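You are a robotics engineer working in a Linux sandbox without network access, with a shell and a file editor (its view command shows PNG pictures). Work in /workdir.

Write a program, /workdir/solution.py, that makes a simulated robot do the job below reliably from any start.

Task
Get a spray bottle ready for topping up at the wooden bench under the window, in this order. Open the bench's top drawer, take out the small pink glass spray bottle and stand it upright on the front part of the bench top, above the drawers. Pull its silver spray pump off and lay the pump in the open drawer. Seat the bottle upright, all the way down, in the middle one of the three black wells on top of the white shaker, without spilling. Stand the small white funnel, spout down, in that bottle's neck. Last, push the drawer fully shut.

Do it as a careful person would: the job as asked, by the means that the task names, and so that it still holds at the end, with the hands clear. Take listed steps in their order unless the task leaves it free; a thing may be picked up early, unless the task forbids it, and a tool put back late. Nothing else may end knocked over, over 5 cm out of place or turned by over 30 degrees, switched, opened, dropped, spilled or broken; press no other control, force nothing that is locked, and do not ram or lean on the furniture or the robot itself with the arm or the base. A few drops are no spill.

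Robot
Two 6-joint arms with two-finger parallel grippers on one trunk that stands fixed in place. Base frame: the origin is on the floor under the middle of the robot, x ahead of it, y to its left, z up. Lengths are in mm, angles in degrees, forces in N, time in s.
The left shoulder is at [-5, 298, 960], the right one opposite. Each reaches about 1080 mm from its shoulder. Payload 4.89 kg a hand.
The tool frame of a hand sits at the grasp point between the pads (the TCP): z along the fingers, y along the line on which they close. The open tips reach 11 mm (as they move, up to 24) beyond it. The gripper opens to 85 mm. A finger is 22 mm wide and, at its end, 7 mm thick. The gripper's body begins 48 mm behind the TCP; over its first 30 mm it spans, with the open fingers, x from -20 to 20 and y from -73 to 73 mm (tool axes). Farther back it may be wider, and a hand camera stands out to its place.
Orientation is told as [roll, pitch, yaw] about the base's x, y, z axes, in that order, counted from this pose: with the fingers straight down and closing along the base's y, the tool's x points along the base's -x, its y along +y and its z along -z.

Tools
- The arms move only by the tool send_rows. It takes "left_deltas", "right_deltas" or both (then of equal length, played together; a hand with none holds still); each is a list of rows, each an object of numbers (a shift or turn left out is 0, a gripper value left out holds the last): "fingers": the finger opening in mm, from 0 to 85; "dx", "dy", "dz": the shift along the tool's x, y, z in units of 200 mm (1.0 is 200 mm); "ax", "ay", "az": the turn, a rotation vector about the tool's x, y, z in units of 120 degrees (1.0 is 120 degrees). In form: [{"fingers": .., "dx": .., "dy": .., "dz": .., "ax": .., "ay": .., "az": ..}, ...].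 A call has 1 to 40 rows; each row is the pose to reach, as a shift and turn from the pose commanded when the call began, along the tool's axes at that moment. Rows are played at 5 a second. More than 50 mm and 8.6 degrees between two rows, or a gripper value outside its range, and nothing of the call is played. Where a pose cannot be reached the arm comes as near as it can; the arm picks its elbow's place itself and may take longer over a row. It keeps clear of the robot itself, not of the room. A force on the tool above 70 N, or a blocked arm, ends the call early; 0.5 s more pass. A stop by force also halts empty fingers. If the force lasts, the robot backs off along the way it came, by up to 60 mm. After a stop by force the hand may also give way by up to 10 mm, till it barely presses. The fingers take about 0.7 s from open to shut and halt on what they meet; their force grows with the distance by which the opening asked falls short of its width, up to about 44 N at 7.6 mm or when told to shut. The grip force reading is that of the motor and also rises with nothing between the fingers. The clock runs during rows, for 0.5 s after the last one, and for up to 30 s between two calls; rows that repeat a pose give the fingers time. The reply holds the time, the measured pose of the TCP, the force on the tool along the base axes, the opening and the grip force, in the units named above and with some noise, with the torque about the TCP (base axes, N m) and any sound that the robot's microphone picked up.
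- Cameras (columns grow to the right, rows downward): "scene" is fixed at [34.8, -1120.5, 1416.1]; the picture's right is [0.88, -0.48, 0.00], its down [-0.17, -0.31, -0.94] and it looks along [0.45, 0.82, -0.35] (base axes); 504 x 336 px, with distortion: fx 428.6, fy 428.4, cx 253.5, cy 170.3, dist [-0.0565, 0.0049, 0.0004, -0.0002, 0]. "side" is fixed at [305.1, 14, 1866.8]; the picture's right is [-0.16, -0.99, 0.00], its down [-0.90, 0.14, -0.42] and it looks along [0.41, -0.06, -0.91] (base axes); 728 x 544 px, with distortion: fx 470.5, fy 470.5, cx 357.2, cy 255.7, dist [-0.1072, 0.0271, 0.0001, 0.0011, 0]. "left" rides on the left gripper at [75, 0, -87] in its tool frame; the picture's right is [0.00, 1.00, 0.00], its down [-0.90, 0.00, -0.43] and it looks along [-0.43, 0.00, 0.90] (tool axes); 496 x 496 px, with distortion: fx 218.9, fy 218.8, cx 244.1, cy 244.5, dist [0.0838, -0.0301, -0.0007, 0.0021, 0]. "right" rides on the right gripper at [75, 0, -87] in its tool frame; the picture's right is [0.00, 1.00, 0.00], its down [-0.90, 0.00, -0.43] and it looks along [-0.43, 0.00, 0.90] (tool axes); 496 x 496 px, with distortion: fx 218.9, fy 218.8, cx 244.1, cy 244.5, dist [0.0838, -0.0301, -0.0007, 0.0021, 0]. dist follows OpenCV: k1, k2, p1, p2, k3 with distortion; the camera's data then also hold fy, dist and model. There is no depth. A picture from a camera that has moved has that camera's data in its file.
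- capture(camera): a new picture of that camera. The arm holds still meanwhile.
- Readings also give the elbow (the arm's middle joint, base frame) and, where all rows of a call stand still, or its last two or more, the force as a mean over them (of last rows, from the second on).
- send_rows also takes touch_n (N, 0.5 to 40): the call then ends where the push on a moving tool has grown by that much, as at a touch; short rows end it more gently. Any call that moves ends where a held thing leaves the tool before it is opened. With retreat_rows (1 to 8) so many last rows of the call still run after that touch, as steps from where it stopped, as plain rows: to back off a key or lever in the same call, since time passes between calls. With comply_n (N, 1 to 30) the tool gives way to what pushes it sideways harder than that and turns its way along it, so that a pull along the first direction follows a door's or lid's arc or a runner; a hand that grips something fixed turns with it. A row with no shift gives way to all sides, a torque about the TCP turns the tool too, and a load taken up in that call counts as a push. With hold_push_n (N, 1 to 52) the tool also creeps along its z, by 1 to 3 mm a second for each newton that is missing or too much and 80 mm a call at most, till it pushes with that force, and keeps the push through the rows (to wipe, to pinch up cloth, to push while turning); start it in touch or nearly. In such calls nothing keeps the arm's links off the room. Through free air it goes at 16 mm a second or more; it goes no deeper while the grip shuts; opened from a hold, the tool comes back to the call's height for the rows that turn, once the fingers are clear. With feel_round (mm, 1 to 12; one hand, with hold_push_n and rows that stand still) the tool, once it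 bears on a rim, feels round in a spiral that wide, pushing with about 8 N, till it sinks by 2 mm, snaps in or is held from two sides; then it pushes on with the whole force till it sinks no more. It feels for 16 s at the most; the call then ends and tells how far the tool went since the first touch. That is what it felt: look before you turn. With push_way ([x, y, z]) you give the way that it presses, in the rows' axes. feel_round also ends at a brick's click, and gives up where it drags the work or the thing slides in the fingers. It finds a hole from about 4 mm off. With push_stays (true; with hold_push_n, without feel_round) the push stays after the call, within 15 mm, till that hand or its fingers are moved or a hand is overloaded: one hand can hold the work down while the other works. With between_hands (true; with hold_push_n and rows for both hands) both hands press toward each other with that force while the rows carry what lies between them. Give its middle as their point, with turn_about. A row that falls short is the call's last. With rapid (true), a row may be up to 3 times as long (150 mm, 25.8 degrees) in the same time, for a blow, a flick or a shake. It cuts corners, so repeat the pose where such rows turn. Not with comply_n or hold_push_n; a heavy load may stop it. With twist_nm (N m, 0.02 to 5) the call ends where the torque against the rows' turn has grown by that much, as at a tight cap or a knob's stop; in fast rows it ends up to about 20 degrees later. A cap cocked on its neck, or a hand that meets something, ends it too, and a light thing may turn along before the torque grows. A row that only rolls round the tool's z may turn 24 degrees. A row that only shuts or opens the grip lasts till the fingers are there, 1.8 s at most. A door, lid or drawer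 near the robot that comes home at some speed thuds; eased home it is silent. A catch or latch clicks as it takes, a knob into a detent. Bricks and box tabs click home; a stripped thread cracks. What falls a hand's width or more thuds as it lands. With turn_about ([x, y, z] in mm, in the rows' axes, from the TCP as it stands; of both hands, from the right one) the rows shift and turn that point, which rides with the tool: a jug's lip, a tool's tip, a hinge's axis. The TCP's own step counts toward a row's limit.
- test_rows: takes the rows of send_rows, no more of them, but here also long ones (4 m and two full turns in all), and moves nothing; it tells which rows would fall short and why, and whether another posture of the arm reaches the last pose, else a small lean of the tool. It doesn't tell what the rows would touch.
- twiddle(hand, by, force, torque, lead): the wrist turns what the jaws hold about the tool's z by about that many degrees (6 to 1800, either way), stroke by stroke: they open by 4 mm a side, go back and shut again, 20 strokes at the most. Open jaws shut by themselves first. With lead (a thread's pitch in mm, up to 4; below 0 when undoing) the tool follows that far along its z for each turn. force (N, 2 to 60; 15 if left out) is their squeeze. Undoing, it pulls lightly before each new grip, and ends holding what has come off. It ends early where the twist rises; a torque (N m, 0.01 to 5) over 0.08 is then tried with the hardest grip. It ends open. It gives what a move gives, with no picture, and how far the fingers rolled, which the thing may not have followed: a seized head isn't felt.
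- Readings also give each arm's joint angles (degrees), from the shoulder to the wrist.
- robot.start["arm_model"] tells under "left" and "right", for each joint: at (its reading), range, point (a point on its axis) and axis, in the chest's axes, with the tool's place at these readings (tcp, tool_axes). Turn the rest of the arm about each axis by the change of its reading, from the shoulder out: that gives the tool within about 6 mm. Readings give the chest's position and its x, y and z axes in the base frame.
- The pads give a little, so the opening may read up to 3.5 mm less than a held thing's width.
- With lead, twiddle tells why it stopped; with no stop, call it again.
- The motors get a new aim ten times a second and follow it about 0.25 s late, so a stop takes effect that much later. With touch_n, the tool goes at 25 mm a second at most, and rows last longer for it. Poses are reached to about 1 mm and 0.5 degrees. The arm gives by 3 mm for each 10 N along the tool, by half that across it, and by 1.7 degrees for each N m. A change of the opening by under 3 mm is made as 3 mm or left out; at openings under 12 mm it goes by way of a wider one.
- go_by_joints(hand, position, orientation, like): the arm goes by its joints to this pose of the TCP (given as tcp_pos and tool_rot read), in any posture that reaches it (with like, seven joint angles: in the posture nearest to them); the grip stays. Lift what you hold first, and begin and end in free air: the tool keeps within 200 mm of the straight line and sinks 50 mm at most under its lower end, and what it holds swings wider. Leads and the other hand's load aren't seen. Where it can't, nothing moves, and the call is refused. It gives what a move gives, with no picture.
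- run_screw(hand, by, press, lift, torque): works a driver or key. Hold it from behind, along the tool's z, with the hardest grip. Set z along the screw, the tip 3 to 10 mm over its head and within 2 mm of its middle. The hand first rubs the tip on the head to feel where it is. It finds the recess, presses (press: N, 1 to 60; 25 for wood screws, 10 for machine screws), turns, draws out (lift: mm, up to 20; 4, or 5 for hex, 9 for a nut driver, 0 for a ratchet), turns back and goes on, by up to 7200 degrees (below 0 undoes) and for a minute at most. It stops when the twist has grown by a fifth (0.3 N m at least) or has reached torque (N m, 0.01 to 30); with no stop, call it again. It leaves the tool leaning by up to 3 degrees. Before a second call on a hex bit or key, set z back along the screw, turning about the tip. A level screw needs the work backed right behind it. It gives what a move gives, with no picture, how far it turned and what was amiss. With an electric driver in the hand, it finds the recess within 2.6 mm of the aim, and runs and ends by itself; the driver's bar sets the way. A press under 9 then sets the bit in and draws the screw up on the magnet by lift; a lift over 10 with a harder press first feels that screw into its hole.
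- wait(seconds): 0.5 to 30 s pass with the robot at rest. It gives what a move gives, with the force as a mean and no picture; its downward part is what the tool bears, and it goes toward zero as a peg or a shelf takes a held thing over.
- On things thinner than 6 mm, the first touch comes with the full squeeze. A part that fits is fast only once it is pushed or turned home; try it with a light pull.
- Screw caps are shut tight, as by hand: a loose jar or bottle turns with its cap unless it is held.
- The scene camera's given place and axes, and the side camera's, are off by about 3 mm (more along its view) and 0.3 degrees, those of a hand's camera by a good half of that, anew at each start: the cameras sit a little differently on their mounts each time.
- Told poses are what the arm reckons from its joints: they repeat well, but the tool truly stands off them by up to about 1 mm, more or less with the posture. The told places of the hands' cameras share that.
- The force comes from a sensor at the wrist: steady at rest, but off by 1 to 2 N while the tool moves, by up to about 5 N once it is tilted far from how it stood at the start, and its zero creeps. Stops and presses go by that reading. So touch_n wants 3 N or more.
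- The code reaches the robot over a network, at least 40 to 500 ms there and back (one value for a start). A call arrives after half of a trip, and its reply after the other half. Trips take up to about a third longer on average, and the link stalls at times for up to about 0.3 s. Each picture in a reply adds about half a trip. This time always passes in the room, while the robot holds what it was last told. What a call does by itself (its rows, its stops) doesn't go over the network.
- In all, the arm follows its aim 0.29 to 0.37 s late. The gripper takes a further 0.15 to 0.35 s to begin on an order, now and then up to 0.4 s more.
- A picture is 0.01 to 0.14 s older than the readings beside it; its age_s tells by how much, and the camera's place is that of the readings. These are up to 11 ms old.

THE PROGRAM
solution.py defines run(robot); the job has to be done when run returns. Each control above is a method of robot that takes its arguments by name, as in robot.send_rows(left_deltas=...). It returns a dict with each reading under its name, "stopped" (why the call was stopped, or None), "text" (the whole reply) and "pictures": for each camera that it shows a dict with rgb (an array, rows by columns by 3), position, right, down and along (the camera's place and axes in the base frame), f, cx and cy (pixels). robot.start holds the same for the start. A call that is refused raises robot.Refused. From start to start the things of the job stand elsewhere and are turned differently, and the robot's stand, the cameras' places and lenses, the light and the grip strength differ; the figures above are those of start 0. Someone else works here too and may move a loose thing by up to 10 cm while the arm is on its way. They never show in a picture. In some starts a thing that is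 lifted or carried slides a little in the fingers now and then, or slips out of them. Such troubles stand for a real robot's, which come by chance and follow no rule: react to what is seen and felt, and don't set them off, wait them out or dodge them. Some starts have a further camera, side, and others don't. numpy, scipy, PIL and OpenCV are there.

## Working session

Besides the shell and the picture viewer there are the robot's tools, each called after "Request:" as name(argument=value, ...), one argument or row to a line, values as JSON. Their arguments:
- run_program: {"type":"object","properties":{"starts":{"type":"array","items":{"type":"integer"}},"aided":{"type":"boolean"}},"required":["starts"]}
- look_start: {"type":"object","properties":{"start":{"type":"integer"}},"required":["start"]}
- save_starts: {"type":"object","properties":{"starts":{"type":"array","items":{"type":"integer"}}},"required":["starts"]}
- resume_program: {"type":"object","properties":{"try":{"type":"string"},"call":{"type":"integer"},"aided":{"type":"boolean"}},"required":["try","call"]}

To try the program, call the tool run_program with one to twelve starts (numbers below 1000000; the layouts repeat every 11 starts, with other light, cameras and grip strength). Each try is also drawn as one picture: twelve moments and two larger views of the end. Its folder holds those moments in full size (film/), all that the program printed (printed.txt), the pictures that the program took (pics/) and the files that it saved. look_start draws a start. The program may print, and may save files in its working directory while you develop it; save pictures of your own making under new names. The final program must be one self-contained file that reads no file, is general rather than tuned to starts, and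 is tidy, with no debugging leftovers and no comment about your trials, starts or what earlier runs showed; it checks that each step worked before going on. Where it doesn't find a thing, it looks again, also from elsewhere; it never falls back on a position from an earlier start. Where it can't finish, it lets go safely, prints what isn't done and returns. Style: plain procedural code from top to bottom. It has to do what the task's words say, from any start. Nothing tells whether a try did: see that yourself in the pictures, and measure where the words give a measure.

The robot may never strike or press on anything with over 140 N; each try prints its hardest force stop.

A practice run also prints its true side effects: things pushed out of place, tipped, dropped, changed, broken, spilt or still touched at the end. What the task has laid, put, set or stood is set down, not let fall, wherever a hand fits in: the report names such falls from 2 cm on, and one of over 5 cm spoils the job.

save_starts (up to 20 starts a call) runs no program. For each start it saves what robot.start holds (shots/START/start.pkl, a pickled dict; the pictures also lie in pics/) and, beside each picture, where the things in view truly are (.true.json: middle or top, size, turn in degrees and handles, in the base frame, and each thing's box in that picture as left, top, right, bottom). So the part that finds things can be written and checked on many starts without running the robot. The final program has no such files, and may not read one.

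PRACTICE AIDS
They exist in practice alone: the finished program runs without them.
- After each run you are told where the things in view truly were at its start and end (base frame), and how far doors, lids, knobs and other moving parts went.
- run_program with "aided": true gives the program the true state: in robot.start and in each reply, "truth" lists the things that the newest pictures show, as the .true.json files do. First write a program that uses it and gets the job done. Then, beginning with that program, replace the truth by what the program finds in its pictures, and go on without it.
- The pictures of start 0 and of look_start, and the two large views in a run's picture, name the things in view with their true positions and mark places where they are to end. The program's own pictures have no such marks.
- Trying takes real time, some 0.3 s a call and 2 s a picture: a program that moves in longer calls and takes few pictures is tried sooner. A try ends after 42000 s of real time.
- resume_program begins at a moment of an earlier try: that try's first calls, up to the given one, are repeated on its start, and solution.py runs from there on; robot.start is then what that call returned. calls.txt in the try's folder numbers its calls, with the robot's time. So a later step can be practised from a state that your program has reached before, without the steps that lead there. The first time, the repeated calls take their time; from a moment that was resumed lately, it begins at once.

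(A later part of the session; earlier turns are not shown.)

```bash
cd /workdir/dev; wc -l p1.py p2.py p3.py; cat p1.py
```

```text
  273 p1.py
  355 p2.py
  694 p3.py
 1322 total
"""Gets the small pink spray bottle ready for topping up.

Things are found by matching their shapes in the pictures of the two hand cameras. Once the top
drawer's handle is found, all places are in the bench frame: its origin lies on the floor under the
bench's front edge, in line with the middle of the handle; x runs into the bench, y to the left and
z up. A round thing is given by a point and an axis: the bottle and its pump by the bottle's foot
and the way up from it, the funnel by the middle of its mouth and the way to its spout.
Lengths are in mm, angles in degrees, forces in N.
"""
import cv2
import numpy as np
from scipy.ndimage import maximum_filter
from scipy.spatial import KDTree
from scipy.spatial.transform import Rotation

UP = np.array([0.0, 0.0, 1.0])
ATTEMPTS = 6  # for each step of the job
GENTLY = 6  # mm a row: the pace at which things are lifted and the bottle is carried

# The robot; its places are in the base frame.
HANDS = ("left", "right")
SHOULDERS = {"left": (-5, 298, 960), "right": (-5, -298, 960)}
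PARKING = {"left": (400, 280, 1200), "right": (400, -560, 1250)}
WRIST_REACH = 885  # from the shoulder
NEAREST_HANDLE = 255  # the left hand cannot work a handle nearer to the trunk than this
CAMERA_IN_TOOL = (75, 0, -87)
PAD_SIDE = (11, 44.25, 49.25, -26, 8.3)  # the light side of an open finger's pad: x, from y, to y, from z, to z

# The furniture.
BENCH_TOP, BENCH_UNDERSIDE, SHAKER_TOP = 900, 873, 965
HANDLE_HEIGHT, HANDLE_OVERHANG = 798, 21
DRAWER_FLOOR, DRAWER_RIM, DRAWER_HALF_WIDTH, HANDLE_TO_INSIDE, DRAWER_PULL = 717, 866, 195, 56, 342
RACK_TOP, WELL_FLOOR = 1020, 984
RACK_RIMS = [(36, -89, 89), (25, -25, 25), (25, -80, -35), (25, 35, 80)]  # half depth, from y, to y
BESIDE_HANDLE = (-20, 200, 285)  # from the handle: where the left hand's way to it begins
FRONT_SPOT = np.array([50.0, 60.0, BENCH_TOP])  # where the bottle is stood
MEETING = np.array([100.0, 160.0, BENCH_TOP + 42])  # where the funnel changes hands, just clear of the bench

# The things.
BOTTLE_HEIGHT = 74
FUNNEL_RADIUS, FUNNEL_LENGTH, FUNNEL_SLANT = 23.5, 52.5, 36
SPOUT_CLEAR, SPOUT_IN_NECK = 16, 21.5  # the spout's tip: over the neck while it is aimed, and in it when seated
# For each part that is gripped: its width, the opening asked to hold it, and the opening that frees it.
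GRIPS = {"handle": (9.6, 0, 26), "bottle": (40, 0, 64), "pump's collar": (24, 0, 40), "pump": (24, 0, 34),
         "funnel's spout": (7.6, 4.1, 40), "funnel's wall": (5.5, 0, 22)}
# For a thing on its side: a place on its axis, how high that is, and how far the axis may point down.
LYING = {"bottle": (30, 20, [0]), "pump": (73, 12.5, [18, -10]), "funnel": (41, 7, [22])}
# The fingers that take it at that place: their turn from the axis's heading, and their pitch.
LYING_GRIPS = {"bottle": (0, 114), "pump": (0, 110), "funnel": (180, 80)}
# The least score at which a thing counts as seen, standing and lying.
LEAST_SCORES = {"bottle": (0.28, 0.3), "pump": (None, 0.4), "funnel": (0.48, 0.5)}

# Round things are lists of their edges, with a weight for each:
# ("wall", weight, radius, height, radius, height) is the outline of a cone or cylinder;
# ("ring" | "near" | "far", weight, radius, height, slope of its wall) is a circle or a half of it;
# a "rim" is a whole circle when it is seen from its open side, and else the near half.
HANDLE_BAR, HANDLE_LEG = [("wall", 1, 4.8, -50, 4.8, 50)], [("wall", 1, 4.8, 12, 4.8, 34)]
CAP = [("ring", 1, 12.5, 28, 0), ("wall", 0.7, 12.5, 0, 12.5, 28), ("near", 0.5, 12.5, 0, 0)]
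BODY = [("wall", 0.6, 20, 2, 20, 50), ("near", 0.4, 20, 1, 0), ("far", 0.6, 20, 50, 0),
        ("wall", 0.6, 19, 54, 11, 62)]
MOUTH = [("ring", 4, 6.6, 74, 0), ("wall", 2, 7.5, 64, 7.5, 74)]
PUMP = [("ring", 2, 12, 77.5, 0), ("near", 1, 12, 69, 0), ("wall", 2, 12, 69, 12, 77.5),
        ("ring", 1, 5.75, 93.5, 0), ("wall", 2, 5.75, 82, 5.75, 93.5)]
TUBE = [("wall", 1, 1.5, 12, 1.5, 66)]
CONE = [("rim", 1, 24, 0.5, -0.72), ("wall", 1, 23.3, 2, 5, 28)]
SPOUT = [("wall", 3, 3.9, 31, 2.7, 52.5), ("far", 2, 2.7, 52.5, 0)]

state = {}  # the newest readings, the bench frame, what has been found and what the hands hold


class Trouble(Exception):
    """A step did not go as it should."""


def check(condition, complaint):
    if not condition:
        raise Trouble(complaint)


# ---------------------------------------------------------------- geometry

def unit(vector):
    vector = np.asarray(vector, float)
    return vector / np.linalg.norm(vector, axis=-1, keepdims=True)


def length(vector):
    return np.linalg.norm(vector, axis=-1)


def way(heading, pitch=0):
    """The direction with this heading that points down by pitch."""
    heading, pitch = np.radians(heading), np.radians(pitch)
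    return np.stack(np.broadcast_arrays(np.cos(heading) * np.cos(pitch), np.sin(heading) * np.cos(pitch),
                                        -np.sin(pitch)), -1)


def heading_of(vector):
    return np.degrees(np.arctan2(vector[1], vector[0]))


def tool_axes(along, camera_side):
    """Tool axes (as columns) with the fingers along one direction and the camera toward another."""
    z = unit(along)
    x = unit(camera_side - z * (z * camera_side).sum(-1, keepdims=True))
    return np.stack([x, np.cross(z, x), z], -1)


def aim(heading, pitch):
    """Tool axes for fingers along way(heading, pitch) that close on a level line.

    The camera is under the fingers, or over them if the pitch is above 90.
    """
    return tool_axes(way(heading, pitch), way(heading, pitch + 90))


def around(middle, reach, step):
    """Values at even steps to both sides of a middle one."""
    return middle + step * np.arange(-(reach // step), reach // step + 1)


def in_bench_frame(point):
    return (np.asarray(point, float) - state["origin"]) @ state["turn"]


# ---------------------------------------------------------------- moving

def pose(hand):
    """Place and axes of a hand's tool."""
    turn = Rotation.from_euler("xyz", state["readings"][hand + "_tool_rot"], degrees=True).as_matrix()
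    return in_bench_frame(state["readings"][hand + "_tcp_pos"]), state["turn"].T @ turn @ np.diag([-1, 1, -1])


def opening(hand):
    return state["readings"][hand + "_gripper_width"]


def wrist_roll(hand):
    return state["readings"][hand + "_joint angles"][-1]


def lost(hand):
    """Whether the fingers are not halted by the part that they should hold."""
    part = state["loads"][hand]
    return bool(part) and not max(GRIPS[part][0] - 4.5, 0.7 * GRIPS[part][0]) < opening(hand) < GRIPS[part][0] + 3


def send(robot, hand, rows, **options):
    """Play rows on one hand; gives why they were stopped, if they were."""
    try:
        reply = robot.send_rows(**{hand + "_deltas": rows}, **options)
    except robot.Refused as refusal:
        raise Trouble(f"a move was refused: {refusal}") from refusal
    state["readings"].update(reply)
    check(not lost(hand), f"the {state['loads'][hand]} is not in the {hand} hand")
    return reply["stopped"]


def move(robot, hand, place, axes=None, fingers=None, step=35, **options):
    """Move in a straight line with a soft start and end; gives why it was stopped, if it was."""
    for _ in range(4):
        start, start_axes = pose(hand)
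        shift = (np.asarray(place, float) - start) @ start_axes
        turn = Rotation.from_matrix(np.eye(3) if axes is None else start_axes.T @ axes).as_rotvec(degrees=True)
        count = int(np.ceil(max(1, length(shift) / step, length(turn) / 7)))
        pace = np.ones(count) if count < 3 else np.r_[0.4, np.ones(count - 1), 0.5, 0.15]
        rows = [dict(zip(("dx", "dy", "dz", "ax", "ay", "az"), (np.r_[shift / 200, turn / 120] * share).tolist()))
                for share in np.r_[np.cumsum(pace) / pace.sum(), 1]]
        if fingers is not None:
            rows = [dict(row, fingers=float(fingers)) for row in rows]
        stopped = send(robot, hand, rows[:40], **options)
        if stopped or len(rows) <= 40:
            break
    return stopped


def go(robot, hand, place, axes=None, fingers=None, step=35, **options):
    """A move that has to arrive."""
    stopped = move(robot, hand, place, axes, fingers, step, **options)
    check(not stopped, f"the {hand} hand was stopped: {stopped}")
    check(length(pose(hand)[0] - place) < 12, f"the {hand} hand cannot reach {np.round(place)}")


def go_by(robot, hand, shift, **options):
    go(robot, hand, pose(hand)[0] + shift, **options)


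def back_off(robot, hand, distance):
    go_by(robot, hand, -distance * pose(hand)[1][:, 2], step=15)


def rise(robot, hand, height):
    """Go straight up to this height at least; from the back of the drawer, round the bench's edge."""
    (x, y, z), step = pose(hand)[0], GENTLY if state["loads"][hand] else 25
    if z < DRAWER_FLOOR + 70 and x > -60:
        go(robot, hand, (x, y, z + 36), step=step)
        go(robot, hand, (-60, y, z + 36), step=step)
    if z < height - 2:
        move(robot, hand, np.r_[pose(hand)[0][:2], height], step=step)


def lower(robot, hand, expected, limit=8):
    """Go down until the hand or its load rests on something; gives how far above the expected height that is."""
    x, y, z = pose(hand)[0]
    for _ in range(5):
        stopped = move(robot, hand, (x, y, expected - limit), step=3, touch_n=4)
        before, z = z, pose(hand)[0][2]
        if not stopped or z < expected + 3 or before - z < 2:
            break
    return z - expected


def turn_to(robot, hand, heading, pitch):
    """Turn a hand that points down to aim(heading, pitch), the way round that its wrist allows."""
    place, axes = pose(hand)
    start, roll = heading_of(axes[:, 1]) - 90, wrist_roll(hand)
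    change = roll - ((roll + start - heading + 180) % 360 - 180)
    count = int(abs(change) // 120) + 1
    for share in np.arange(1, count + 1) / count:
        go(robot, hand, place, aim(start + change * share, pitch))


def park(robot, hand):
    """Take an empty hand up and away from the bench."""
    home = in_bench_frame(PARKING[hand])
    rise(robot, hand, 1080)
    x, y, z = pose(hand)[0]
    if x > max(100, home[0] + 20):
        move(robot, hand, (max(80, home[0]), y, z))
    if abs(wrist_roll(hand)) > 140:
        turn_to(robot, hand, 0, 90)
    go(robot, hand, home, aim(0, 90), fingers=85)


# ---------------------------------------------------------------- holding

def grip(robot, hand, width):
    send(robot, hand, [{"fingers": float(width)}] * 3)


def take(robot, hand, part):
    """Shut the fingers on a part, on a thin one gently; from now on each move checks that it is held."""
    width, asked, _ = GRIPS[part]
    if width < 9:
        grip(robot, hand, 13.5)
    state["loads"][hand] = part
    grip(robot, hand, asked)


def release(robot, hand):
    part, state["loads"][hand] = state["loads"][hand], None
    grip(robot, hand, GRIPS[part][2])


def note_load(hand, point, axis):
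    """Keep in mind how a thing that is at this point and axis sits in a hand."""
    place, axes = pose(hand)
    state["in hand"][hand] = (point - place) @ axes, axis @ axes


def load_pose(hand):
    (place, axes), (point, axis) = pose(hand), state["in hand"][hand]
    return place + axes @ point, axes @ axis


def bring(robot, hand, point, axis, like=None, **options):
    """Take a hand's load to this point and axis, with tool axes as near as can be to the given or present ones."""
    own_point, own_axis = state["in hand"][hand]
    like = pose(hand)[1] if like is None else like
    axes = Rotation.align_vectors([axis], [like @ own_axis])[0].as_matrix() @ like
    go(robot, hand, point - axes @ own_point, axes, **options)
```

```bash
cd /workdir/dev; cat p2.py
```

```text
# ---------------------------------------------------------------- pictures

def hand_depth(origin, rays, hands):
    """Distance along each ray to the nearest gripper, which is taken as a few boxes."""
    depth = np.full(rays.shape[:2], 1e4)
    for tcp, axes, width in hands:
        half = width / 2
        tip = 12 + 13 * np.sqrt(max(0, 1 - (width / 85) ** 2))
        boxes = [([-21, -50, -200], [21, 50, -47]), ([-38, -45, -200], [38, 45, -70])]
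        for side in (-1, 1):
            boxes.append(([-13, side * half, -25], [13, side * (half + 13), tip]))
            boxes.append(([-20, side * half, -90], [20, side * 85, -18]))
        start, slowness = (origin - tcp) @ axes, 1 / (rays @ axes + 1e-9)
        for low, high in boxes:
            a, b = (low - start) * slowness, (high - start) * slowness
            near, far = np.minimum(a, b).max(-1), np.maximum(a, b).min(-1)
            depth = np.where((far > near) & (near > 0), np.minimum(depth, near), depth)
    return depth.astype(np.float32)


def edge_map(image, softness, power):
    """Direction (as a doubled angle) and strength of an image's edges; a power of 1 makes all equally strong."""
    gx, gy = cv2.Sobel(image, -1, 1, 0) / 8, cv2.Sobel(image, -1, 0, 1) / 8
    xx, yy, xy = [cv2.GaussianBlur(m.sum(-1), (0, 0), 0.6) for m in (gx * gx, gy * gy, gx * gy)]
    return np.dstack([xx - yy, 2 * xy]) / (xx + yy + softness ** 2)[..., None] ** power


def make_view(picture, origin, axes, hands):
    """A picture made ready for matching: edge directions, colour maps and what the hands hide."""
    rgb = picture["rgb"].astype(np.float32)
    r, g, b = np.log(cv2.GaussianBlur(rgb, (0, 0), 0.8) + 10).transpose(2, 0, 1)
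    light = (r + g + b) / 3
    lens = np.array([[picture["f"], 0, picture["cx"]],
                     [0, picture.get("fy", picture["f"]), picture["cy"]], [0, 0, 1.0]])
    dist = np.array(picture.get("dist", np.zeros(5)), float)
    rows, columns = light.shape
    pixels = np.dstack(np.meshgrid(np.arange(0.5, columns, 2), np.arange(0.5, rows, 2)))
    flat = cv2.undistortPoints(pixels.reshape(-1, 1, 2), lens, dist).reshape(pixels.shape)
    rays = unit(np.dstack([flat, np.ones(flat.shape[:2])])) @ axes
    depth = cv2.erode(hand_depth(origin, rays, hands), np.ones((3, 3)))
    return {"origin": origin, "axes": axes, "lens": lens, "dist": dist,
            "edges": edge_map(np.dstack([light, 1.2 * (r - g), 1.2 * (g - b)]), 0.05, 1),
            "crisp edges": edge_map(rgb / 255, 0.02, 0.5),
            "hands": cv2.resize(depth, (columns, rows), interpolation=cv2.INTER_NEAREST),
            "dark": -light,
            "white": light - 1.5 * np.abs(r - b),
            "brass": (g - b) - (r - g) + 0.4 * light,
            "magenta": 2 * np.clip(r + b - 2 * g, 0, 0.5),
            "pink": 0.5 * light + np.minimum(r - g, 0.3) - 2 * (g - b)}


def look(robot, hand, hiding=HANDS):
    """A new view from a hand's camera, in which what lies behind these hands counts as unseen."""
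    picture = robot.capture(camera=hand)["pictures"][hand]
    origin = in_bench_frame(picture["position"]) + pose(hand)[1] @ state["mounts"][hand]
    axes = np.array([picture["right"], picture["down"], picture["along"]]) @ state["turn"]
    return make_view(picture, origin, axes, [(*pose(side), opening(side)) for side in hiding])


def look_from(robot, hand, place, axes, fingers=None):
    stopped = move(robot, hand, place, axes, fingers)
    check(not stopped, f"the {hand} hand was stopped: {stopped}")
    return look(robot, hand)


def project(view, points):
    """Pixel positions of points."""
    local = (points - view["origin"]) @ view["axes"].T
    depth = np.maximum(local[..., 2], 1)
    x, y = np.clip(local[..., 0] / depth, -1.5, 1.5), np.clip(local[..., 1] / depth, -1.5, 1.5)
    k1, k2, p1, p2, k3 = view["dist"]
    r2 = x * x + y * y
    radial = 1 + r2 * (k1 + r2 * (k2 + r2 * k3))
    bent = np.stack([x * radial + 2 * p1 * x * y + p2 * (r2 + 2 * x * x),
                     y * radial + 2 * p2 * x * y + p1 * (r2 + 2 * y * y)], -1)
    return (bent * np.diag(view["lens"])[:2] + view["lens"][:2, 2]).astype(np.float32)


def sample(image, pixels, mode=cv2.INTER_LINEAR):
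    """Values of an image at pixel positions; zero outside of it."""
    count = pixels.size // 2
    table = np.pad(pixels.reshape(-1, 2), ((0, -count % 1024), (0, 0))).reshape(-1, 1024, 2)
    values = cv2.remap(image, table, None, mode).reshape((-1,) + image.shape[2:])
    return values[:count].reshape(pixels.shape[:-1] + image.shape[2:])


def in_sight(view, points, pixels):
    """Which points lie in the picture and are not behind a gripper."""
    distance = np.linalg.norm(points - view["origin"], axis=-1)
    return distance < sample(view["hands"], pixels, cv2.INTER_NEAREST)


# ---------------------------------------------------------------- matching shapes

def round_frame(foot, axis, eye):
    """For round things: the ways toward the eye and across, and the eye's distance and height."""
    height = ((eye - foot) * axis).sum(-1, keepdims=True)
    level = eye - foot - height * axis
    distance = np.linalg.norm(level, axis=-1, keepdims=True) + 1e-6
    toward = level / distance
    return toward[:, None], np.cross(axis, toward)[:, None], distance, height


def outline(shape, foot, axis, eye):
    """Points, directions and weights of the edges that a round thing shows to an eye."""
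    toward, across, distance, height = round_frame(foot, axis, eye)
    axis, foot = np.broadcast_to(axis, foot.shape)[:, None], foot[:, None]
    parts = []
    for kind, weight, *size in shape:
        if kind == "wall":
            r0, z0, r1, z1 = size
            slope, share = (r1 - r0) / (z1 - z0), np.tile(np.arange(0.5, 6) / 6, 2)[:, None]
            cos = (r0 + slope * (height - z0)) / distance
            sin = np.sqrt(np.maximum(1 - cos ** 2, 0)) * np.repeat([1, -1], 6)
            out = toward * np.clip(cos, -1, 1)[..., None] + across * sin[..., None]
            parts.append((foot + out * (r0 + (r1 - r0) * share) + axis * (z0 + (z1 - z0) * share),
                          unit(out * slope + axis), (sin != 0) * weight * np.hypot(r1 - r0, z1 - z0) / 6))
        else:
            r, z, slope = size
            angle = np.arange(0.5, 20) * np.pi / 10
            cos, sin = np.cos(angle)[:, None], np.sin(angle)[:, None]
            facing = distance * cos.T - r - slope * (height - z) > 0
            shown = {"ring": facing | True, "near": facing, "far": ~facing, "rim": facing | (height < z)}[kind]
            parts.append((foot + (toward * cos + across * sin) * r + axis * z,
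                          across * cos - toward * sin, shown * weight * r * np.pi / 10))
    return [np.concatenate(column, 1) for column in zip(*parts)]


def shares(weights):
    return weights / (weights.sum(-1, keepdims=True) + 1e-9)


def per_share_shown(total, shown, views):
    """A sum over the part of a model that is in sight, scaled so that a mere glimpse counts for little."""
    return total / (np.maximum(shown, 0.55 * len(views)) + 0.15 * len(views))


def edge_match(views, edges_for):
    """How well the pictures' edges run along a model's, from -1 to 1, for each of its poses."""
    agreed, shown = 0, 0
    for view in views:
        points, ways, weights = edges_for(view["origin"])
        pixels = project(view, points)
        dx, dy = np.moveaxis(project(view, points + 0.5 * ways) - pixels, -1, 0)
        length2, edges = dx * dx + dy * dy + 1e-9, sample(view["edges"], pixels)
        agreement = (edges[..., 0] * (dy * dy - dx * dx) - edges[..., 1] * 2 * dx * dy) / length2
        weights = shares(weights * np.sqrt(length2)) * in_sight(view, points, pixels)
        agreed, shown = agreed + (agreement * weights).sum(-1), shown + weights.sum(-1)
    return per_share_shown(agreed, shown, views)


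def colour_match(views, colour, pairs_for):
    """How much more of a colour a model's inner points show than their outer partners, -1 to 1."""
    more, shown = 0, 0
    for view in views:
        inner, outer, weights = pairs_for(view["origin"])
        a, b = project(view, inner), project(view, outer)
        weights = shares(weights * np.ones(a.shape[:-1])) * in_sight(view, inner, a) * in_sight(view, outer, b)
        contrast = np.tanh(2 * (sample(view[colour], a) - sample(view[colour], b)))
        more, shown = more + (contrast * weights).sum(-1), shown + weights.sum(-1)
    return per_share_shown(more, shown, views)


def round_edges(views, shape, foot, axis=UP):
    return edge_match(views, lambda eye: outline(shape, foot, axis, eye))


def round_colour(views, colour, inner, outer, foot, axis=UP):
    def pairs_for(eye):
        (a, _, weights), (b, _, shown) = outline(inner, foot, axis, eye), outline(outer, foot, axis, eye)
        return a, b, weights * (shown > 0)

    return colour_match(views, colour, pairs_for)


def placed(points, poses):
    """Model points moved to each of the poses (x, y, z, yaw)."""
    x, y, z = np.asarray(points, float).T
    cos, sin = np.cos(np.radians(poses[:, 3:])), np.sin(np.radians(poses[:, 3:]))
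    return np.stack([x * cos - y * sin, x * sin + y * cos, z + 0 * cos], -1) + poses[:, None, :3]


def lattice(*ranges):
    """All combinations of the values given for each coordinate."""
    return np.stack(np.meshgrid(*[np.atleast_1d(r) for r in ranges], indexing="ij"), -1).astype(float)


def scores_of(score, poses):
    flat = poses.reshape(-1, poses.shape[-1])
    return np.concatenate([score(flat[i:i + 4000]) for i in range(0, len(flat), 4000)]).reshape(poses.shape[:-1])


def refine(score, pose, steps):
    """Climb from a pose to the nearest best score; a step of zero keeps that coordinate."""
    moves = lattice(*[[0, -step, step] if step else [0] for step in steps]).reshape(-1, len(steps))
    pose, scale = np.array(pose, float), 1.0
    for _ in range(40):
        values = score(pose + moves * scale)
        best = values.argmax()
        pose = pose + moves[best] * scale
        scale *= 0.5 if best == 0 else 1
        if scale < 0.1:
            break
    return pose, values[best]


def peaks(score, poses, apart=5):
    """The poses of a lattice at which the score is locally best, the best first."""
    values = scores_of(score, poses)
    top = values == maximum_filter(values, apart)
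    order = np.argsort(-values[top])
    return poses[top][order], values[top][order]


def best_fit(score, poses, steps):
    """The best pose and its score, from a search over a lattice."""
    return max((refine(score, pose, steps) for pose in peaks(score, poses)[0][:4]), key=lambda fit: fit[1])


# ---------------------------------------------------------------- the things of the job

def pads_score(view, place, axes, shifts):
    """The pads of a hand's open fingers, for each of these shifts of its own camera."""
    x, y0, y1, z0, z1 = PAD_SIDE
    sides = [(x, y, z) for y in (-y1, -y0, y0, y1) for z in np.linspace(z0 + 3, z1 - 3, 10)]
    ends = [(x, side * y, z) for side in (-1, 1) for y in np.linspace(y0 + 1.5, y1 - 1.5, 5) for z in (z0, z1)]
    ways = np.array([axes[:, 2]] * len(sides) + [axes[:, 1]] * len(ends))
    return edge_match([view], lambda eye: (place + (sides + ends - shifts[:, None]) @ axes.T, ways, 1))


def handle_score(views, poses, edge=True):
    """A brass bar on two legs, under the bench's edge; the pose is the middle of the bar."""
    bar, legs = np.linspace(-52, 52, 7), [(x, side) for x in (12, 18, 24) for side in (-1, 1)]
    inner = [(0, y, 0) for y in bar] * 2 + [(x, side * 60, 0) for x, side in legs] * 2
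    outer = [(x, y, 0) for x in (-12, 12) for y in bar] + [(x, side * y, 0) for y in (46, 74) for x, side in legs]
    along = way(poses[:, 3] + 90)
    value = (2 * colour_match(views, "brass", lambda eye: (placed(inner, poses), placed(outer, poses), 1))
             + 2 * round_edges(views, HANDLE_BAR, poses[:, :3], along)
             + sum(round_edges(views, HANDLE_LEG, poses[:, :3] + y * along, way(poses[:, 3])) for y in (-61, 61))) / 6
    if edge:
        line = placed([(HANDLE_OVERHANG, y, BENCH_TOP - HANDLE_HEIGHT) for y in around(0, 300, 40)], poses)
        value = 0.8 * value + 0.2 * edge_match(views, lambda eye: (line, along[:, None], 1))
    return value


def rack_score(views, poses):
    """The rims of the black rack and its three wells; the pose is the middle of its top."""
    points, ways, inner, outer = [], [], [], []
    for x, y0, y1 in RACK_RIMS:
        for share in np.linspace(0.15, 0.85, 4):
            points += [(side * x, y0 + (y1 - y0) * share, 0) for side in (-1, 1)]
            points += [(x * (2 * share - 1), y, 0) for y in (y0, y1)]
            ways += [(0, 1, 0), (0, 1, 0), (1, 0, 0), (1, 0, 0)]
    for share in np.linspace(-0.9, 0.9, 5):
        inner += [(31, 89 * share, 0), (36 * share, 84, 0), (36 * share, -84, 0)]
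        outer += [(41, 89 * share, 0), (36 * share, 94, 0), (36 * share, -94, 0)]
    points, ways = placed(points, poses), placed(ways, poses) - poses[:, None, :3]
    return (2 * edge_match(views, lambda eye: (points, ways, 1))
            + colour_match(views, "dark", lambda eye: (placed(inner, poses), placed(outer, poses), 1))) / 3


def glass_score(views, foot, axis=UP):
    """The pink tint of the bottle's body."""
    inner = [("wall", 1, 17, 5, 17, 50), ("wall", 1, 17, 42, 12, 58), ("near", 1, 17, 3, 0)]
    outer = [("wall", 1, 23, 5, 23, 50), ("wall", 1, 24, 44, 18, 62), ("near", 1, 23, -2, 0)]
    return round_colour(views, "magenta", inner, outer, foot, axis)


def closed_bottle_score(views, foot, axis=UP):
    """The bottle with its silver pump on; on its side, it shows little but its outline and its tint."""
    glass = glass_score(views, foot, axis)
    if axis[..., 2].max() < 0.5:
        sides = [edge for edge in BODY + PUMP if edge[0] in ("wall", "near")]
        return (round_edges(views, sides, foot, axis) + glass) / 2
    silver = round_colour(views, "white", [("ring", 1, 9, 77.5, 0)], [("ring", 1, 16, 75, 0)], foot, axis)
    return (4 * round_edges(views, BODY + PUMP, foot, axis) + silver + 2 * glass) / 7


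def mouth_score(views, foot, axis=UP):
    """The bright pink ring of the bottle's open mouth."""
    ring = [("ring", 1, 6.6, BOTTLE_HEIGHT, 0)] * 2
    beside = [("ring", 1, radius, BOTTLE_HEIGHT, 0) for radius in (2.5, 11)]
    return (round_edges(views, MOUTH, foot, axis) + round_colour(views, "pink", ring, beside, foot, axis)) / 2


def open_bottle_score(views, foot, axis=UP):
    return (2 * mouth_score(views, foot, axis) + round_edges(views, BODY, foot, axis)
            + 2 * glass_score(views, foot, axis)) / 5


def bottle_score(views, foot, axis=UP):
    """The bottle with or without its pump."""
    return np.maximum(closed_bottle_score(views, foot, axis), open_bottle_score(views, foot, axis))


def pump_score(views, foot, axis=UP):
    """The pump by itself, with its white tube."""
    tube = round_colour(views, "white", [("wall", 1, 0.1, 13, 0.1, 66)], [("wall", 1, 5, 13, 5, 66)], foot, axis)
    return (round_edges(views, PUMP + TUBE, foot, axis) + tube) / 2


def funnel_score(views, mouth, axis=UP):
    """The white funnel before a darker ground."""
    inner = [("rim", 1, 21, 2, -0.72), ("wall", 1, 20, 3, 2, 27), ("wall", 0.5, 0.5, 36, 0.5, 50)]
    outer = [("rim", 1, 27.5, -1, -0.72), ("wall", 1, 27, 4, 8, 31), ("wall", 1, 7.5, 38, 6.5, 52)]
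    white = round_colour(views, "white", inner, outer, mouth, axis)
    return (round_edges(views, CONE + SPOUT, mouth, axis) + white) / 2


def hanging_funnel_score(views, mouth, axis):
    """The funnel by its edges alone, which holds before a light or a dark ground and next to the fingers."""
    views = [dict(view, edges=0.2 * view["edges"] + 3.2 * view["crisp edges"]) for view in views]
    return round_edges(views, CONE + SPOUT, mouth, axis)


def standing(score, views, places):
    """Point and score of the best match for an upright thing at these places (values for x, y and z)."""
    steps = [1, 1, 1 if np.size(places[2]) > 1 else 0]
    return best_fit(lambda points: score(views, points), lattice(*places), steps)


def lying(score, views, places, thing):
    """Point, axis and score of the best match for a thing on its side at these places of a surface."""
    along, height, slants = LYING[thing]

    def posed(poses):
        axis = way(poses[:, 3], poses[:, 4])
        return poses[:, :3] + height * UP - along * axis, axis

    poses = lattice(*places, range(0, 360, 9), slants)
    found, value = best_fit(lambda poses: score(views, *posed(poses)), poses, (1, 1, 0, 2, 0))
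    points, axes = posed(found[None])
    return points[0], axes[0], value


def held(score, views, hand):
    """Point, axis and score of a hand's load, which may have slid and swung between the pads."""
    (place, axes), (point, axis) = pose(hand), load_pose(hand)
    pinch = place + 14 * axes[:, 2]

    def posed(slides):
        swings = Rotation.from_rotvec(slides[:, 3:] @ axes.T[:2], degrees=True)
        return pinch + swings.apply(point - pinch) + slides[:, :3] @ axes.T, swings.apply(axis)

    slides = lattice(*[around(0, *sizes) for sizes in ((12, 1.5), (1.5, 1.5), (12, 1.5), (12, 3), (21, 1.5))])
    slide, value = best_fit(lambda slides: score(views, *posed(slides)), slides, (1, 1, 1, 2, 2))
    points, turned = posed(slide[None])
    return points[0], turned[0], value


def near(point, reach, step=3):
    """The places of a level square round a point."""
    return around(point[0], reach, step), around(point[1], reach, step), point[2]
```

```bash
cd /workdir/dev; sed -n 1,420p p3.py
```

```text
# ---------------------------------------------------------------- room for the hands

def drawer_front():
    """Where the inside of the open drawer begins."""
    return state["handle"][0] + HANDLE_TO_INSIDE


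def obstacles(height):
    """Boxes (two corners each) that a hand has to keep clear of when it works at this height."""
    front, half = drawer_front(), DRAWER_HALF_WIDTH
    boxes = [((front - 22, -half - 35, 0), (front, half + 35, DRAWER_RIM)),
             ((front, half, 0), (0, half + 15, DRAWER_RIM)), ((front, -half - 15, 0), (0, -half, DRAWER_RIM))]
    if height < BENCH_TOP:
        return boxes + [((0, -999, BENCH_UNDERSIDE), (999, 999, BENCH_TOP)),
                        ((15, -999, BENCH_TOP), (999, 999, BENCH_TOP + 95))]
    if "bottle" in state:
        boxes.append((state["bottle"] - (20, 20, 0), state["bottle"] + (20, 20, BOTTLE_HEIGHT)))
    x, y, _ = state["well"]
    boxes.append(((x - 36, y - 89, 0), (x + 36, y + 89, RACK_TOP)))
    if height < SHAKER_TOP:
        boxes.append(((x - 110, y - 120, 0), (x + 110, y + 120, SHAKER_TOP)))
        boxes.append(((x - 129, y - 88, 0), (x, y - 62, SHAKER_TOP - 14)))  # the shaker's speed dial
    return boxes


def hand_balls(hand, places, axes, width):
    """Middles and radii of balls that cover a gripper, its camera and the arm's wrist, at each pose."""
    balls = [(0, 0, -80, 40), (0, 0, -120, 40), (0, 0, -170, 42), (0, 0, -242, 55), (75, 0, -100, 30),
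             (-36, 0, -100, 26), (-36, 0, -130, 26)]
    for side in (-1, 1):
        balls += [(0, side * (width / 2 + 5), 8, 14), (0, side * (width / 2 + 10), -15, 14),
                  (0, side * (width * 0.35 + 26), -35, 17), (0, side * (width * 0.15 + 43), -58, 20)]
    balls = np.array(balls, float)
    middles = places[:, None] + np.einsum("...ij,kj->...ki", axes, balls[:, :3])
    wrist = middles[:, 3]
    leftward = unit(np.cross(UP, wrist - in_bench_frame(SHOULDERS[hand])))
    backward = unit(np.cross(leftward, axes[..., 2]))
    outward = leftward * np.sign(SHOULDERS[hand][1])
    joints = [wrist + back * backward + out * outward for back, out in ((80, 0), (145, 0), (100, 90), (100, 165))]
    return np.concatenate([middles, np.stack(joints, 1)], 1), np.r_[balls[:, 3], [46] * 4]


def hand_room(hand, places, axes, width):
    """The gap that a hand at each of these poses leaves to the obstacles and to the end of its reach."""
    middles, radii = hand_balls(hand, places, axes, width)
    gaps = [(length(middles - np.clip(middles, *box)) - radii).min(-1) for box in obstacles(places[:, 2].min())]
    return np.min(gaps + [WRIST_REACH - length(middles[:, 3] - in_bench_frame(SHOULDERS[hand]))], axis=0)


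def rooms_for(hand, part, grips):
    """The room on the way in to each of these poses on a part; 15 is ample."""
    back = np.arange(0, 90, 20)[:, None]
    return [min(15, hand_room(hand, place - back * axes[:, 2], axes, GRIPS[part][2]).min()) for place, axes in grips]


def roomiest(hand, part, grips):
    """Of these poses on a part, the first with ample room, or else the one with most."""
    rooms = rooms_for(hand, part, grips)
    check(max(rooms) > -6, f"there is no room to take the {part}")
    return grips[np.argmax(rooms)]


# ---------------------------------------------------------------- finding and taking things

def surface(name):
    """The places of a surface on which a thing may be."""
    if name == "drawer":
        return np.arange(drawer_front() + 10, 40, 3), around(0, DRAWER_HALF_WIDTH - 10, 3), DRAWER_FLOOR
    if name == "shaker":
        return near(np.r_[state["well"][:2], SHAKER_TOP], 115)
    return np.arange(6, 240, 3), around({"bench middle": 90, "bench left": 350}[name], 180, 3), BENCH_TOP


def survey(robot, hand, places, sides=(-80, 0, 80)):
    """Three views of a surface from above."""
    x, y, z = min(np.mean(places[0]) + 5, 30), np.mean(places[1]), places[2] + 248
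    return [look_from(robot, hand, (x + 30 * (i % 2), y + side, z), aim(0, 90), 85) for i, side in enumerate(sides)]


def find(robot, hand, thing, score, surfaces):
    """Point and axis of a thing that stands or lies on one of these surfaces."""
    least_standing, least_lying = LEAST_SCORES[thing]
    for sides in ((-80, 0, 80), (130, 40, -130)):
        for places in map(surface, surfaces):
            views = survey(robot, hand, places, sides)
            foot, upright = standing(score, views, places) if least_standing else (None, 0)
            if upright and upright > least_standing + 0.08:
                return foot, UP
            point, axis, value = lying(score, views, places, thing)
            if value > max(least_lying, upright):
                return point, axis
            if upright and upright > least_standing:
                return foot, UP
    raise Trouble(f"the {thing} is not seen")


def hover(robot, hand, thing, score, point, pose_for):
    """Come to rest over a standing thing, following it if it has been moved; gives its point."""
    for _ in range(4):
        views = [look_from(robot, hand, *pose_for(point))]
        before, (point, value) = point, standing(score, views, near(point, 110))
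        check(value > LEAST_SCORES[thing][0], f"the {thing} is no longer where it was seen")
        if length(point - before) < 8:
            return point
    raise Trouble(f"the {thing} does not stay in one place")


def lying_grips(thing, part, point, axis):
    """The poses, best first, in which a hand can take this part of a thing that lies on its side."""
    if part == "funnel's wall":
        return [wall_grip(point, axis, side) for side in way([0, -25, 25, -45, 45]) @ tool_axes(axis, UP).T]
    (along, height, _), (turn, best_pitch) = LYING[thing], LYING_GRIPS[thing]
    grips = []
    for pitch in (best_pitch, 90):
        axes = aim(heading_of(axis) + turn, pitch)
        tips = -25 * axes[2, 2] + 11 * abs(axes[2, 0])
        grips.append((point + along * axis + axes[:, 2] * (tips - height) / axes[2, 2], axes))
    return grips


def take_lying(robot, hand, thing, part, score, point, axis):
    """Pick up a thing that lies on its side by this part."""
    along, height, _ = LYING[thing]
    place, axes = roomiest(hand, part, lying_grips(thing, part, point, axis))
    heading, before = heading_of(axes[:, 1]) - 90, place - 90 * axes[:, 2]
    pitch = np.degrees(np.arccos(axes[:, 2] @ way(heading)))
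    rise(robot, hand, 1100)
    go(robot, hand, (min(before[0], 60), before[1], 1100))
    turn_to(robot, hand, heading, pitch)
    move(robot, hand, np.r_[before[:2], max(before[2], 1070)], axes, GRIPS[part][2])
    go(robot, hand, before, axes, touch_n=10)
    first_axis, places = axis, near(point + along * axis - height * UP, 15)
    point, axis, value = lying(score, [look(robot, hand)], places, thing)
    check(value > LEAST_SCORES[thing][1] - 0.05 and axis @ first_axis > 0.9,
          f"the {thing} is no longer where it was seen")
    place, axes = roomiest(hand, part, lying_grips(thing, part, point, axis))
    go(robot, hand, place - 90 * axes[:, 2], axes, touch_n=10)
    go(robot, hand, place, step=8, touch_n=8)
    take(robot, hand, part)
    note_load(hand, point, axis)
    rise(robot, hand, max(1020, place[2] + 110))
    go(robot, hand, np.r_[min(place[0], 60), pose(hand)[0][1:]], step=GENTLY)
    turn_to(robot, hand, 0, pitch)


# ---------------------------------------------------------------- the drawer

def set_camera(robot, hand):
    """See how a hand's camera truly sits, by the pads of its own fingers."""
    state["mounts"][hand] = np.zeros(3)
    grip(robot, hand, 85)
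    for _ in range(2):
        view, shifts = look(robot, hand, hiding=()), lattice(around(0, 7, 1), around(0, 5, 1), around(0, 9, 1))
        shift, value = best_fit(lambda shifts: pads_score(view, *pose(hand), shifts), shifts, (0.5, 0.5, 0.5))
        if value > 0.5:
            state["mounts"][hand] = shift
            return
        park(robot, hand)


def find_bench(robot):
    """Find the top drawer's handle and set the bench frame by it."""
    state.update(origin=np.zeros(3), turn=np.eye(3))
    for hand in HANDS:
        set_camera(robot, hand)
    park(robot, "right")
    poses = lattice(np.arange(420, 850, 4), np.arange(-550, 250, 8), HANDLE_HEIGHT, around(0, 12, 6))
    views = [look_from(robot, "left", (440, 0, 1180), aim(0, 80))]
    for place in ((420, -200, 1120), (480, 150, 1200), (460, -280, 1200)):
        views = [views[-1], look_from(robot, "left", place, aim(0, 75))]
        found, value = best_fit(lambda poses: handle_score(views, poses), poses, (2, 2, 0, 0.5))
        if value > 0.5:
            break
    check(value > 0.5, "the top drawer's handle is not seen")
    ahead = way(found[3])
    state["turn"] = np.column_stack([ahead, np.cross(UP, ahead), UP])
    state["origin"] = np.r_[found[:2], 0] + HANDLE_OVERHANG * ahead
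    state["handle"] = in_bench_frame(found[:3])
    see_handle(robot)
    state["origin"] = state["origin"] + (state["handle"][0] + HANDLE_OVERHANG) * ahead
    state["handle"][0] = -HANDLE_OVERHANG


def handle_grip():
    """Place and axes of the left tool on the handle."""
    axes = tool_axes(way(0, 52) + (0, -0.42, 0), way(90))
    return state["handle"] + (0, 15, 0) - 8 * axes[:, 2], axes


def see_handle(robot):
    """From just in front of the handle, see how far out it stands."""
    (x, y, z), (place, axes) = state["handle"], handle_grip()
    if pose("left")[0][1] > 350:
        go(robot, "left", state["handle"] + BESIDE_HANDLE, axes)
    for offset in ((-20, 0, 30), (-50, 30, 90), (-20, -40, 130)):
        views = [look_from(robot, "left", place - 80 * axes[:, 2] + offset, axes, GRIPS["handle"][2])]
        poses = lattice(around(x, 45, 3), around(y, 12, 4), z, 0)
        found, value = best_fit(lambda poses: handle_score(views, poses, edge=False), poses, (1, 1, 0, 0))
        if value > 0.5:
            state["handle"] = np.array([found[0], y, z])
            return
    raise Trouble("the drawer's handle is not seen")


def take_handle(robot):
    see_handle(robot)
    place, axes = handle_grip()
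    go(robot, "left", place - 40 * axes[:, 2], axes)
    go(robot, "left", place, axes, step=8, touch_n=12)
    take(robot, "left", "handle")


def slide_drawer(robot, goal, **options):
    """Move the handle along the runners and keep track of it; gives why that was stopped, if it was."""
    start = pose("left")[0]
    try:
        return move(robot, "left", start + (goal - state["handle"][0], 0, 0), **options)
    finally:
        state["handle"] = state["handle"] + (pose("left")[0][0] - start[0], 0, 0)


def leave_handle(robot):
    release(robot, "left")
    back_off(robot, "left", 50)
    see_handle(robot)


def open_drawer(robot):
    goal = max(-HANDLE_OVERHANG - DRAWER_PULL, NEAREST_HANDLE - state["origin"][0])
    take_handle(robot)
    slide_drawer(robot, goal, step=10, comply_n=10)
    leave_handle(robot)
    check(state["handle"][0] < goal + 20, "the drawer did not come out far enough")
    move(robot, "left", state["handle"] + BESIDE_HANDLE)
    park(robot, "left")


def shut_drawer(robot):
    shut = -HANDLE_OVERHANG
    take_handle(robot)
    if state["handle"][0] < shut - 20:
        slide_drawer(robot, shut - 10, step=10, comply_n=10)
    for _ in range(6):
        stopped = slide_drawer(robot, state["handle"][0] + 24, step=0.7, touch_n=15)
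        if stopped and state["handle"][0] > shut - 4:
            break
    leave_handle(robot)
    check(state["handle"][0] > shut - 2, "the drawer is not fully shut")
    park(robot, "left")


# ---------------------------------------------------------------- the bottle

def over_bottle(foot):
    """The plainest pose over the bottle from which it can be taken."""
    choices = [aim(heading, pitch) for heading in (0, -45, 45, -90, 90, 150) for pitch in (80, 90, 65, 55)]
    place, axes = roomiest("right", "bottle", [(foot + 44 * UP - 10 * axes[:, 2], axes) for axes in choices])
    return place - 80 * axes[:, 2], axes, GRIPS["bottle"][2]


def take_from_above(robot, foot):
    along = pose("right")[1][:, 2]
    place = foot + 44 * UP - 10 * along
    go(robot, "right", place - 70 * along)
    go(robot, "right", place, step=10, touch_n=8)
    take(robot, "right", "bottle")
    note_load("right", foot, UP)


def take_from_side(robot, score, foot, heading, height):
    """Take the standing bottle with the right hand, at this height over its foot."""
    axes = aim(heading, 24)
    place = foot + height * UP - 10 * axes[:, 2]
    go(robot, "right", foot - 110 * way(heading, 30) + 85 * UP, aim(heading, 45), 70)
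    views = [look_from(robot, "right", place - 60 * axes[:, 2], axes)]
    check(standing(score, views, near(foot, 6))[1] > 0.17, "the bottle is no longer where it was seen")
    go(robot, "right", place, axes, step=10, touch_n=8)
    take(robot, "right", "bottle")
    note_load("right", foot, UP)


def lift_bottle(robot, height):
    """Raise the bottle that the right hand holds until its foot is at this height at least."""
    rise(robot, "right", pose("right")[0][2] + height - load_pose("right")[0][2])


def set_down(robot, hand, floor):
    """Lower the bottle until it stands on a floor of this height, and let go of it."""
    gap = lower(robot, hand, pose(hand)[0][2] + floor - load_pose(hand)[0][2], 12)
    check(gap < (8 if floor == WELL_FLOOR else 25), "the bottle did not come all the way down")
    release(robot, hand)


def stand_at_front(robot):
    """Stand the bottle that the right hand holds near the bench's front edge."""
    own_axis = state["in hand"]["right"][1]
    like = aim(10, np.degrees(np.arctan2(-own_axis[2], -own_axis[0])))
    if load_pose("right")[0][0] > 170:
        lift_bottle(robot, RACK_TOP + 22)
        bring(robot, "right", np.r_[FRONT_SPOT[:2], RACK_TOP + 22], UP, like, step=GENTLY)
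    lift_bottle(robot, BENCH_TOP + 35)
    bring(robot, "right", FRONT_SPOT + 30 * UP, UP, like, step=GENTLY)
    set_down(robot, "right", BENCH_TOP)
    state["bottle"] = FRONT_SPOT
    back_off(robot, "right", 80)
    rise(robot, "right", BENCH_TOP + 130)


def bottle_at_front(robot, score):
    """See to it that the bottle stands at the front of the bench, under the right hand; gives its foot."""
    for _ in range(4):
        if "bottle" in state:
            foot, axis = state.pop("bottle"), UP
        else:
            foot, axis = find(robot, "right", "bottle", score, ("drawer", "bench middle", "bench left"))
        if axis[2] < 0.9:
            take_lying(robot, "right", "bottle", "bottle", score, foot, axis)
        else:
            foot = hover(robot, "right", "bottle", score, foot, over_bottle)
            if np.all(np.abs(foot - FRONT_SPOT) < (15, 45, 1)):
                state["bottle"] = foot
                return foot
            take_from_above(robot, foot)
        stand_at_front(robot)
    raise Trouble("the bottle does not stay at the front of the bench")


def stand_bottle(robot):
    bottle_at_front(robot, closed_bottle_score)


def find_well(robot):
    """Find the shaker's rack, and note the middle of the floor of its middle well."""
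    for y in (60, 220, -100):
        views = [look_from(robot, "right", (130, y, 1200), aim(0, 70), 85)]
        poses = lattice(np.arange(150, 430, 4), around(y, 220, 4), RACK_TOP, around(0, 10, 10))
        found, value = best_fit(lambda poses: rack_score(views, poses), poses, (2, 2, 0, 2))
        if value > 0.45:
            views.append(look_from(robot, "right", found[:3] + (-70, 0, 130), aim(0, 65)))
            found, value = refine(lambda poses: rack_score(views, poses), found, (2, 2, 0, 1))
            go(robot, "right", (90, found[1], 1150), aim(0, 70))
            if value > 0.45:
                state["well"] = np.r_[found[:2], WELL_FLOOR]
                return
    raise Trouble("the shaker's wells are not seen")


def watch_well(robot):
    """Bring the left hand's camera to where it sees the middle well from the side."""
    axes = aim(-42, 32)
    place = state["well"] + BOTTLE_HEIGHT * UP - 225 * way(-58, 24) - axes @ CAMERA_IN_TOOL
    go(robot, "left", place + (-60, 40, 30), axes, 20)
    go(robot, "left", place, axes)


def stop_watching(robot):
    go_by(robot, "left", (-60, 40, 30))
    park(robot, "left")


def well_views(robot):
    """Two close views of the middle well from the right hand, which then parks."""
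    views = [look_from(robot, "right", state["well"] + 165 * UP - 55 * way(heading), aim(heading, 50), 70)
             for heading in (35, -20)]
    park(robot, "right")
    return views


def bottle_seated(robot):
    """Whether the bottle is seen standing on the floor of the middle well; notes just where."""
    well = state["well"]
    foot, value = standing(open_bottle_score, well_views(robot), [around(middle, 10.5, 1.5) for middle in well])
    seated = value > 0.22 and np.all(np.abs(foot - well) < (8, 8, 5))
    if seated:
        state["bottle"] = np.r_[foot[:2], WELL_FLOOR]
    return seated


def seat_bottle(robot):
    find_well(robot)
    if state["retrying"] and bottle_seated(robot):
        return
    over_well = np.r_[state["well"][:2], RACK_TOP + 22]
    take_from_side(robot, open_bottle_score, bottle_at_front(robot, open_bottle_score), 10, 54)
    watch_well(robot)
    lift_bottle(robot, over_well[2])
    bring(robot, "right", over_well, UP, step=GENTLY)
    foot, axis, value = held(open_bottle_score, [look(robot, hand) for hand in HANDS], "right")
    check(value > 0.2, "the bottle is not seen in the right hand")
    if length(foot - over_well) > 4:
        note_load("right", foot, axis)
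        bring(robot, "right", over_well, UP, step=GENTLY)
    set_down(robot, "right", WELL_FLOOR)
    go_by(robot, "right", 10 * UP - 60 * pose("right")[1][:, 2], step=12)
    stop_watching(robot)
    check(bottle_seated(robot), "the bottle is not seen seated in the middle well")


# ---------------------------------------------------------------- the pump

def pump_spot(views):
    """Place and axes of the left tool that leave the pump and the fingers most room between the drawer's caps."""
    caps, values = peaks(lambda foot: round_edges(views, CAP, foot), lattice(*surface("drawer")), 7)
    gaps = KDTree(caps[values > 0.4 * np.median(values[:10]), :2])
    discs = [(-5, 0, 14), (11, 0, 8)] + [(-along, 0, 3) for along in range(17, 72, 9)]  # x, y, radius
    discs += [(along, side * across, 10) for along, across in ((-10, 20), (6, 21), (14, 25)) for side in (-1, 1)]
    discs = np.array(discs, float)
    poses = lattice(np.arange(drawer_front(), -60, 4), around(20, 130, 4), DRAWER_FLOOR + 26, range(60, 111, 10))
    poses = poses.reshape(-1, 4)
    middles = placed(discs * (1, 1, 0), poses)[..., :2]
    to_caps = (gaps.query(middles)[0] - 12.5 - discs[:, 2]).min(-1)
    to_walls = np.minimum(DRAWER_HALF_WIDTH - np.abs(middles[..., 1]), middles[..., 0] - drawer_front()).min(-1)
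    axes = aim(poses[:, 3], LYING_GRIPS["pump"][1])
    on_the_way = [hand_room("left", poses[:, :3] + up * UP, axes, GRIPS["pump"][2]) - 8 for up in range(0, 160, 25)]
    room = np.min([to_caps, to_walls - 15, *on_the_way], axis=0)
    best = room.argmax()
    check(room[best] > 2, "no free place for the pump is seen in the drawer")
    return poses[best, :3], axes[best]
```

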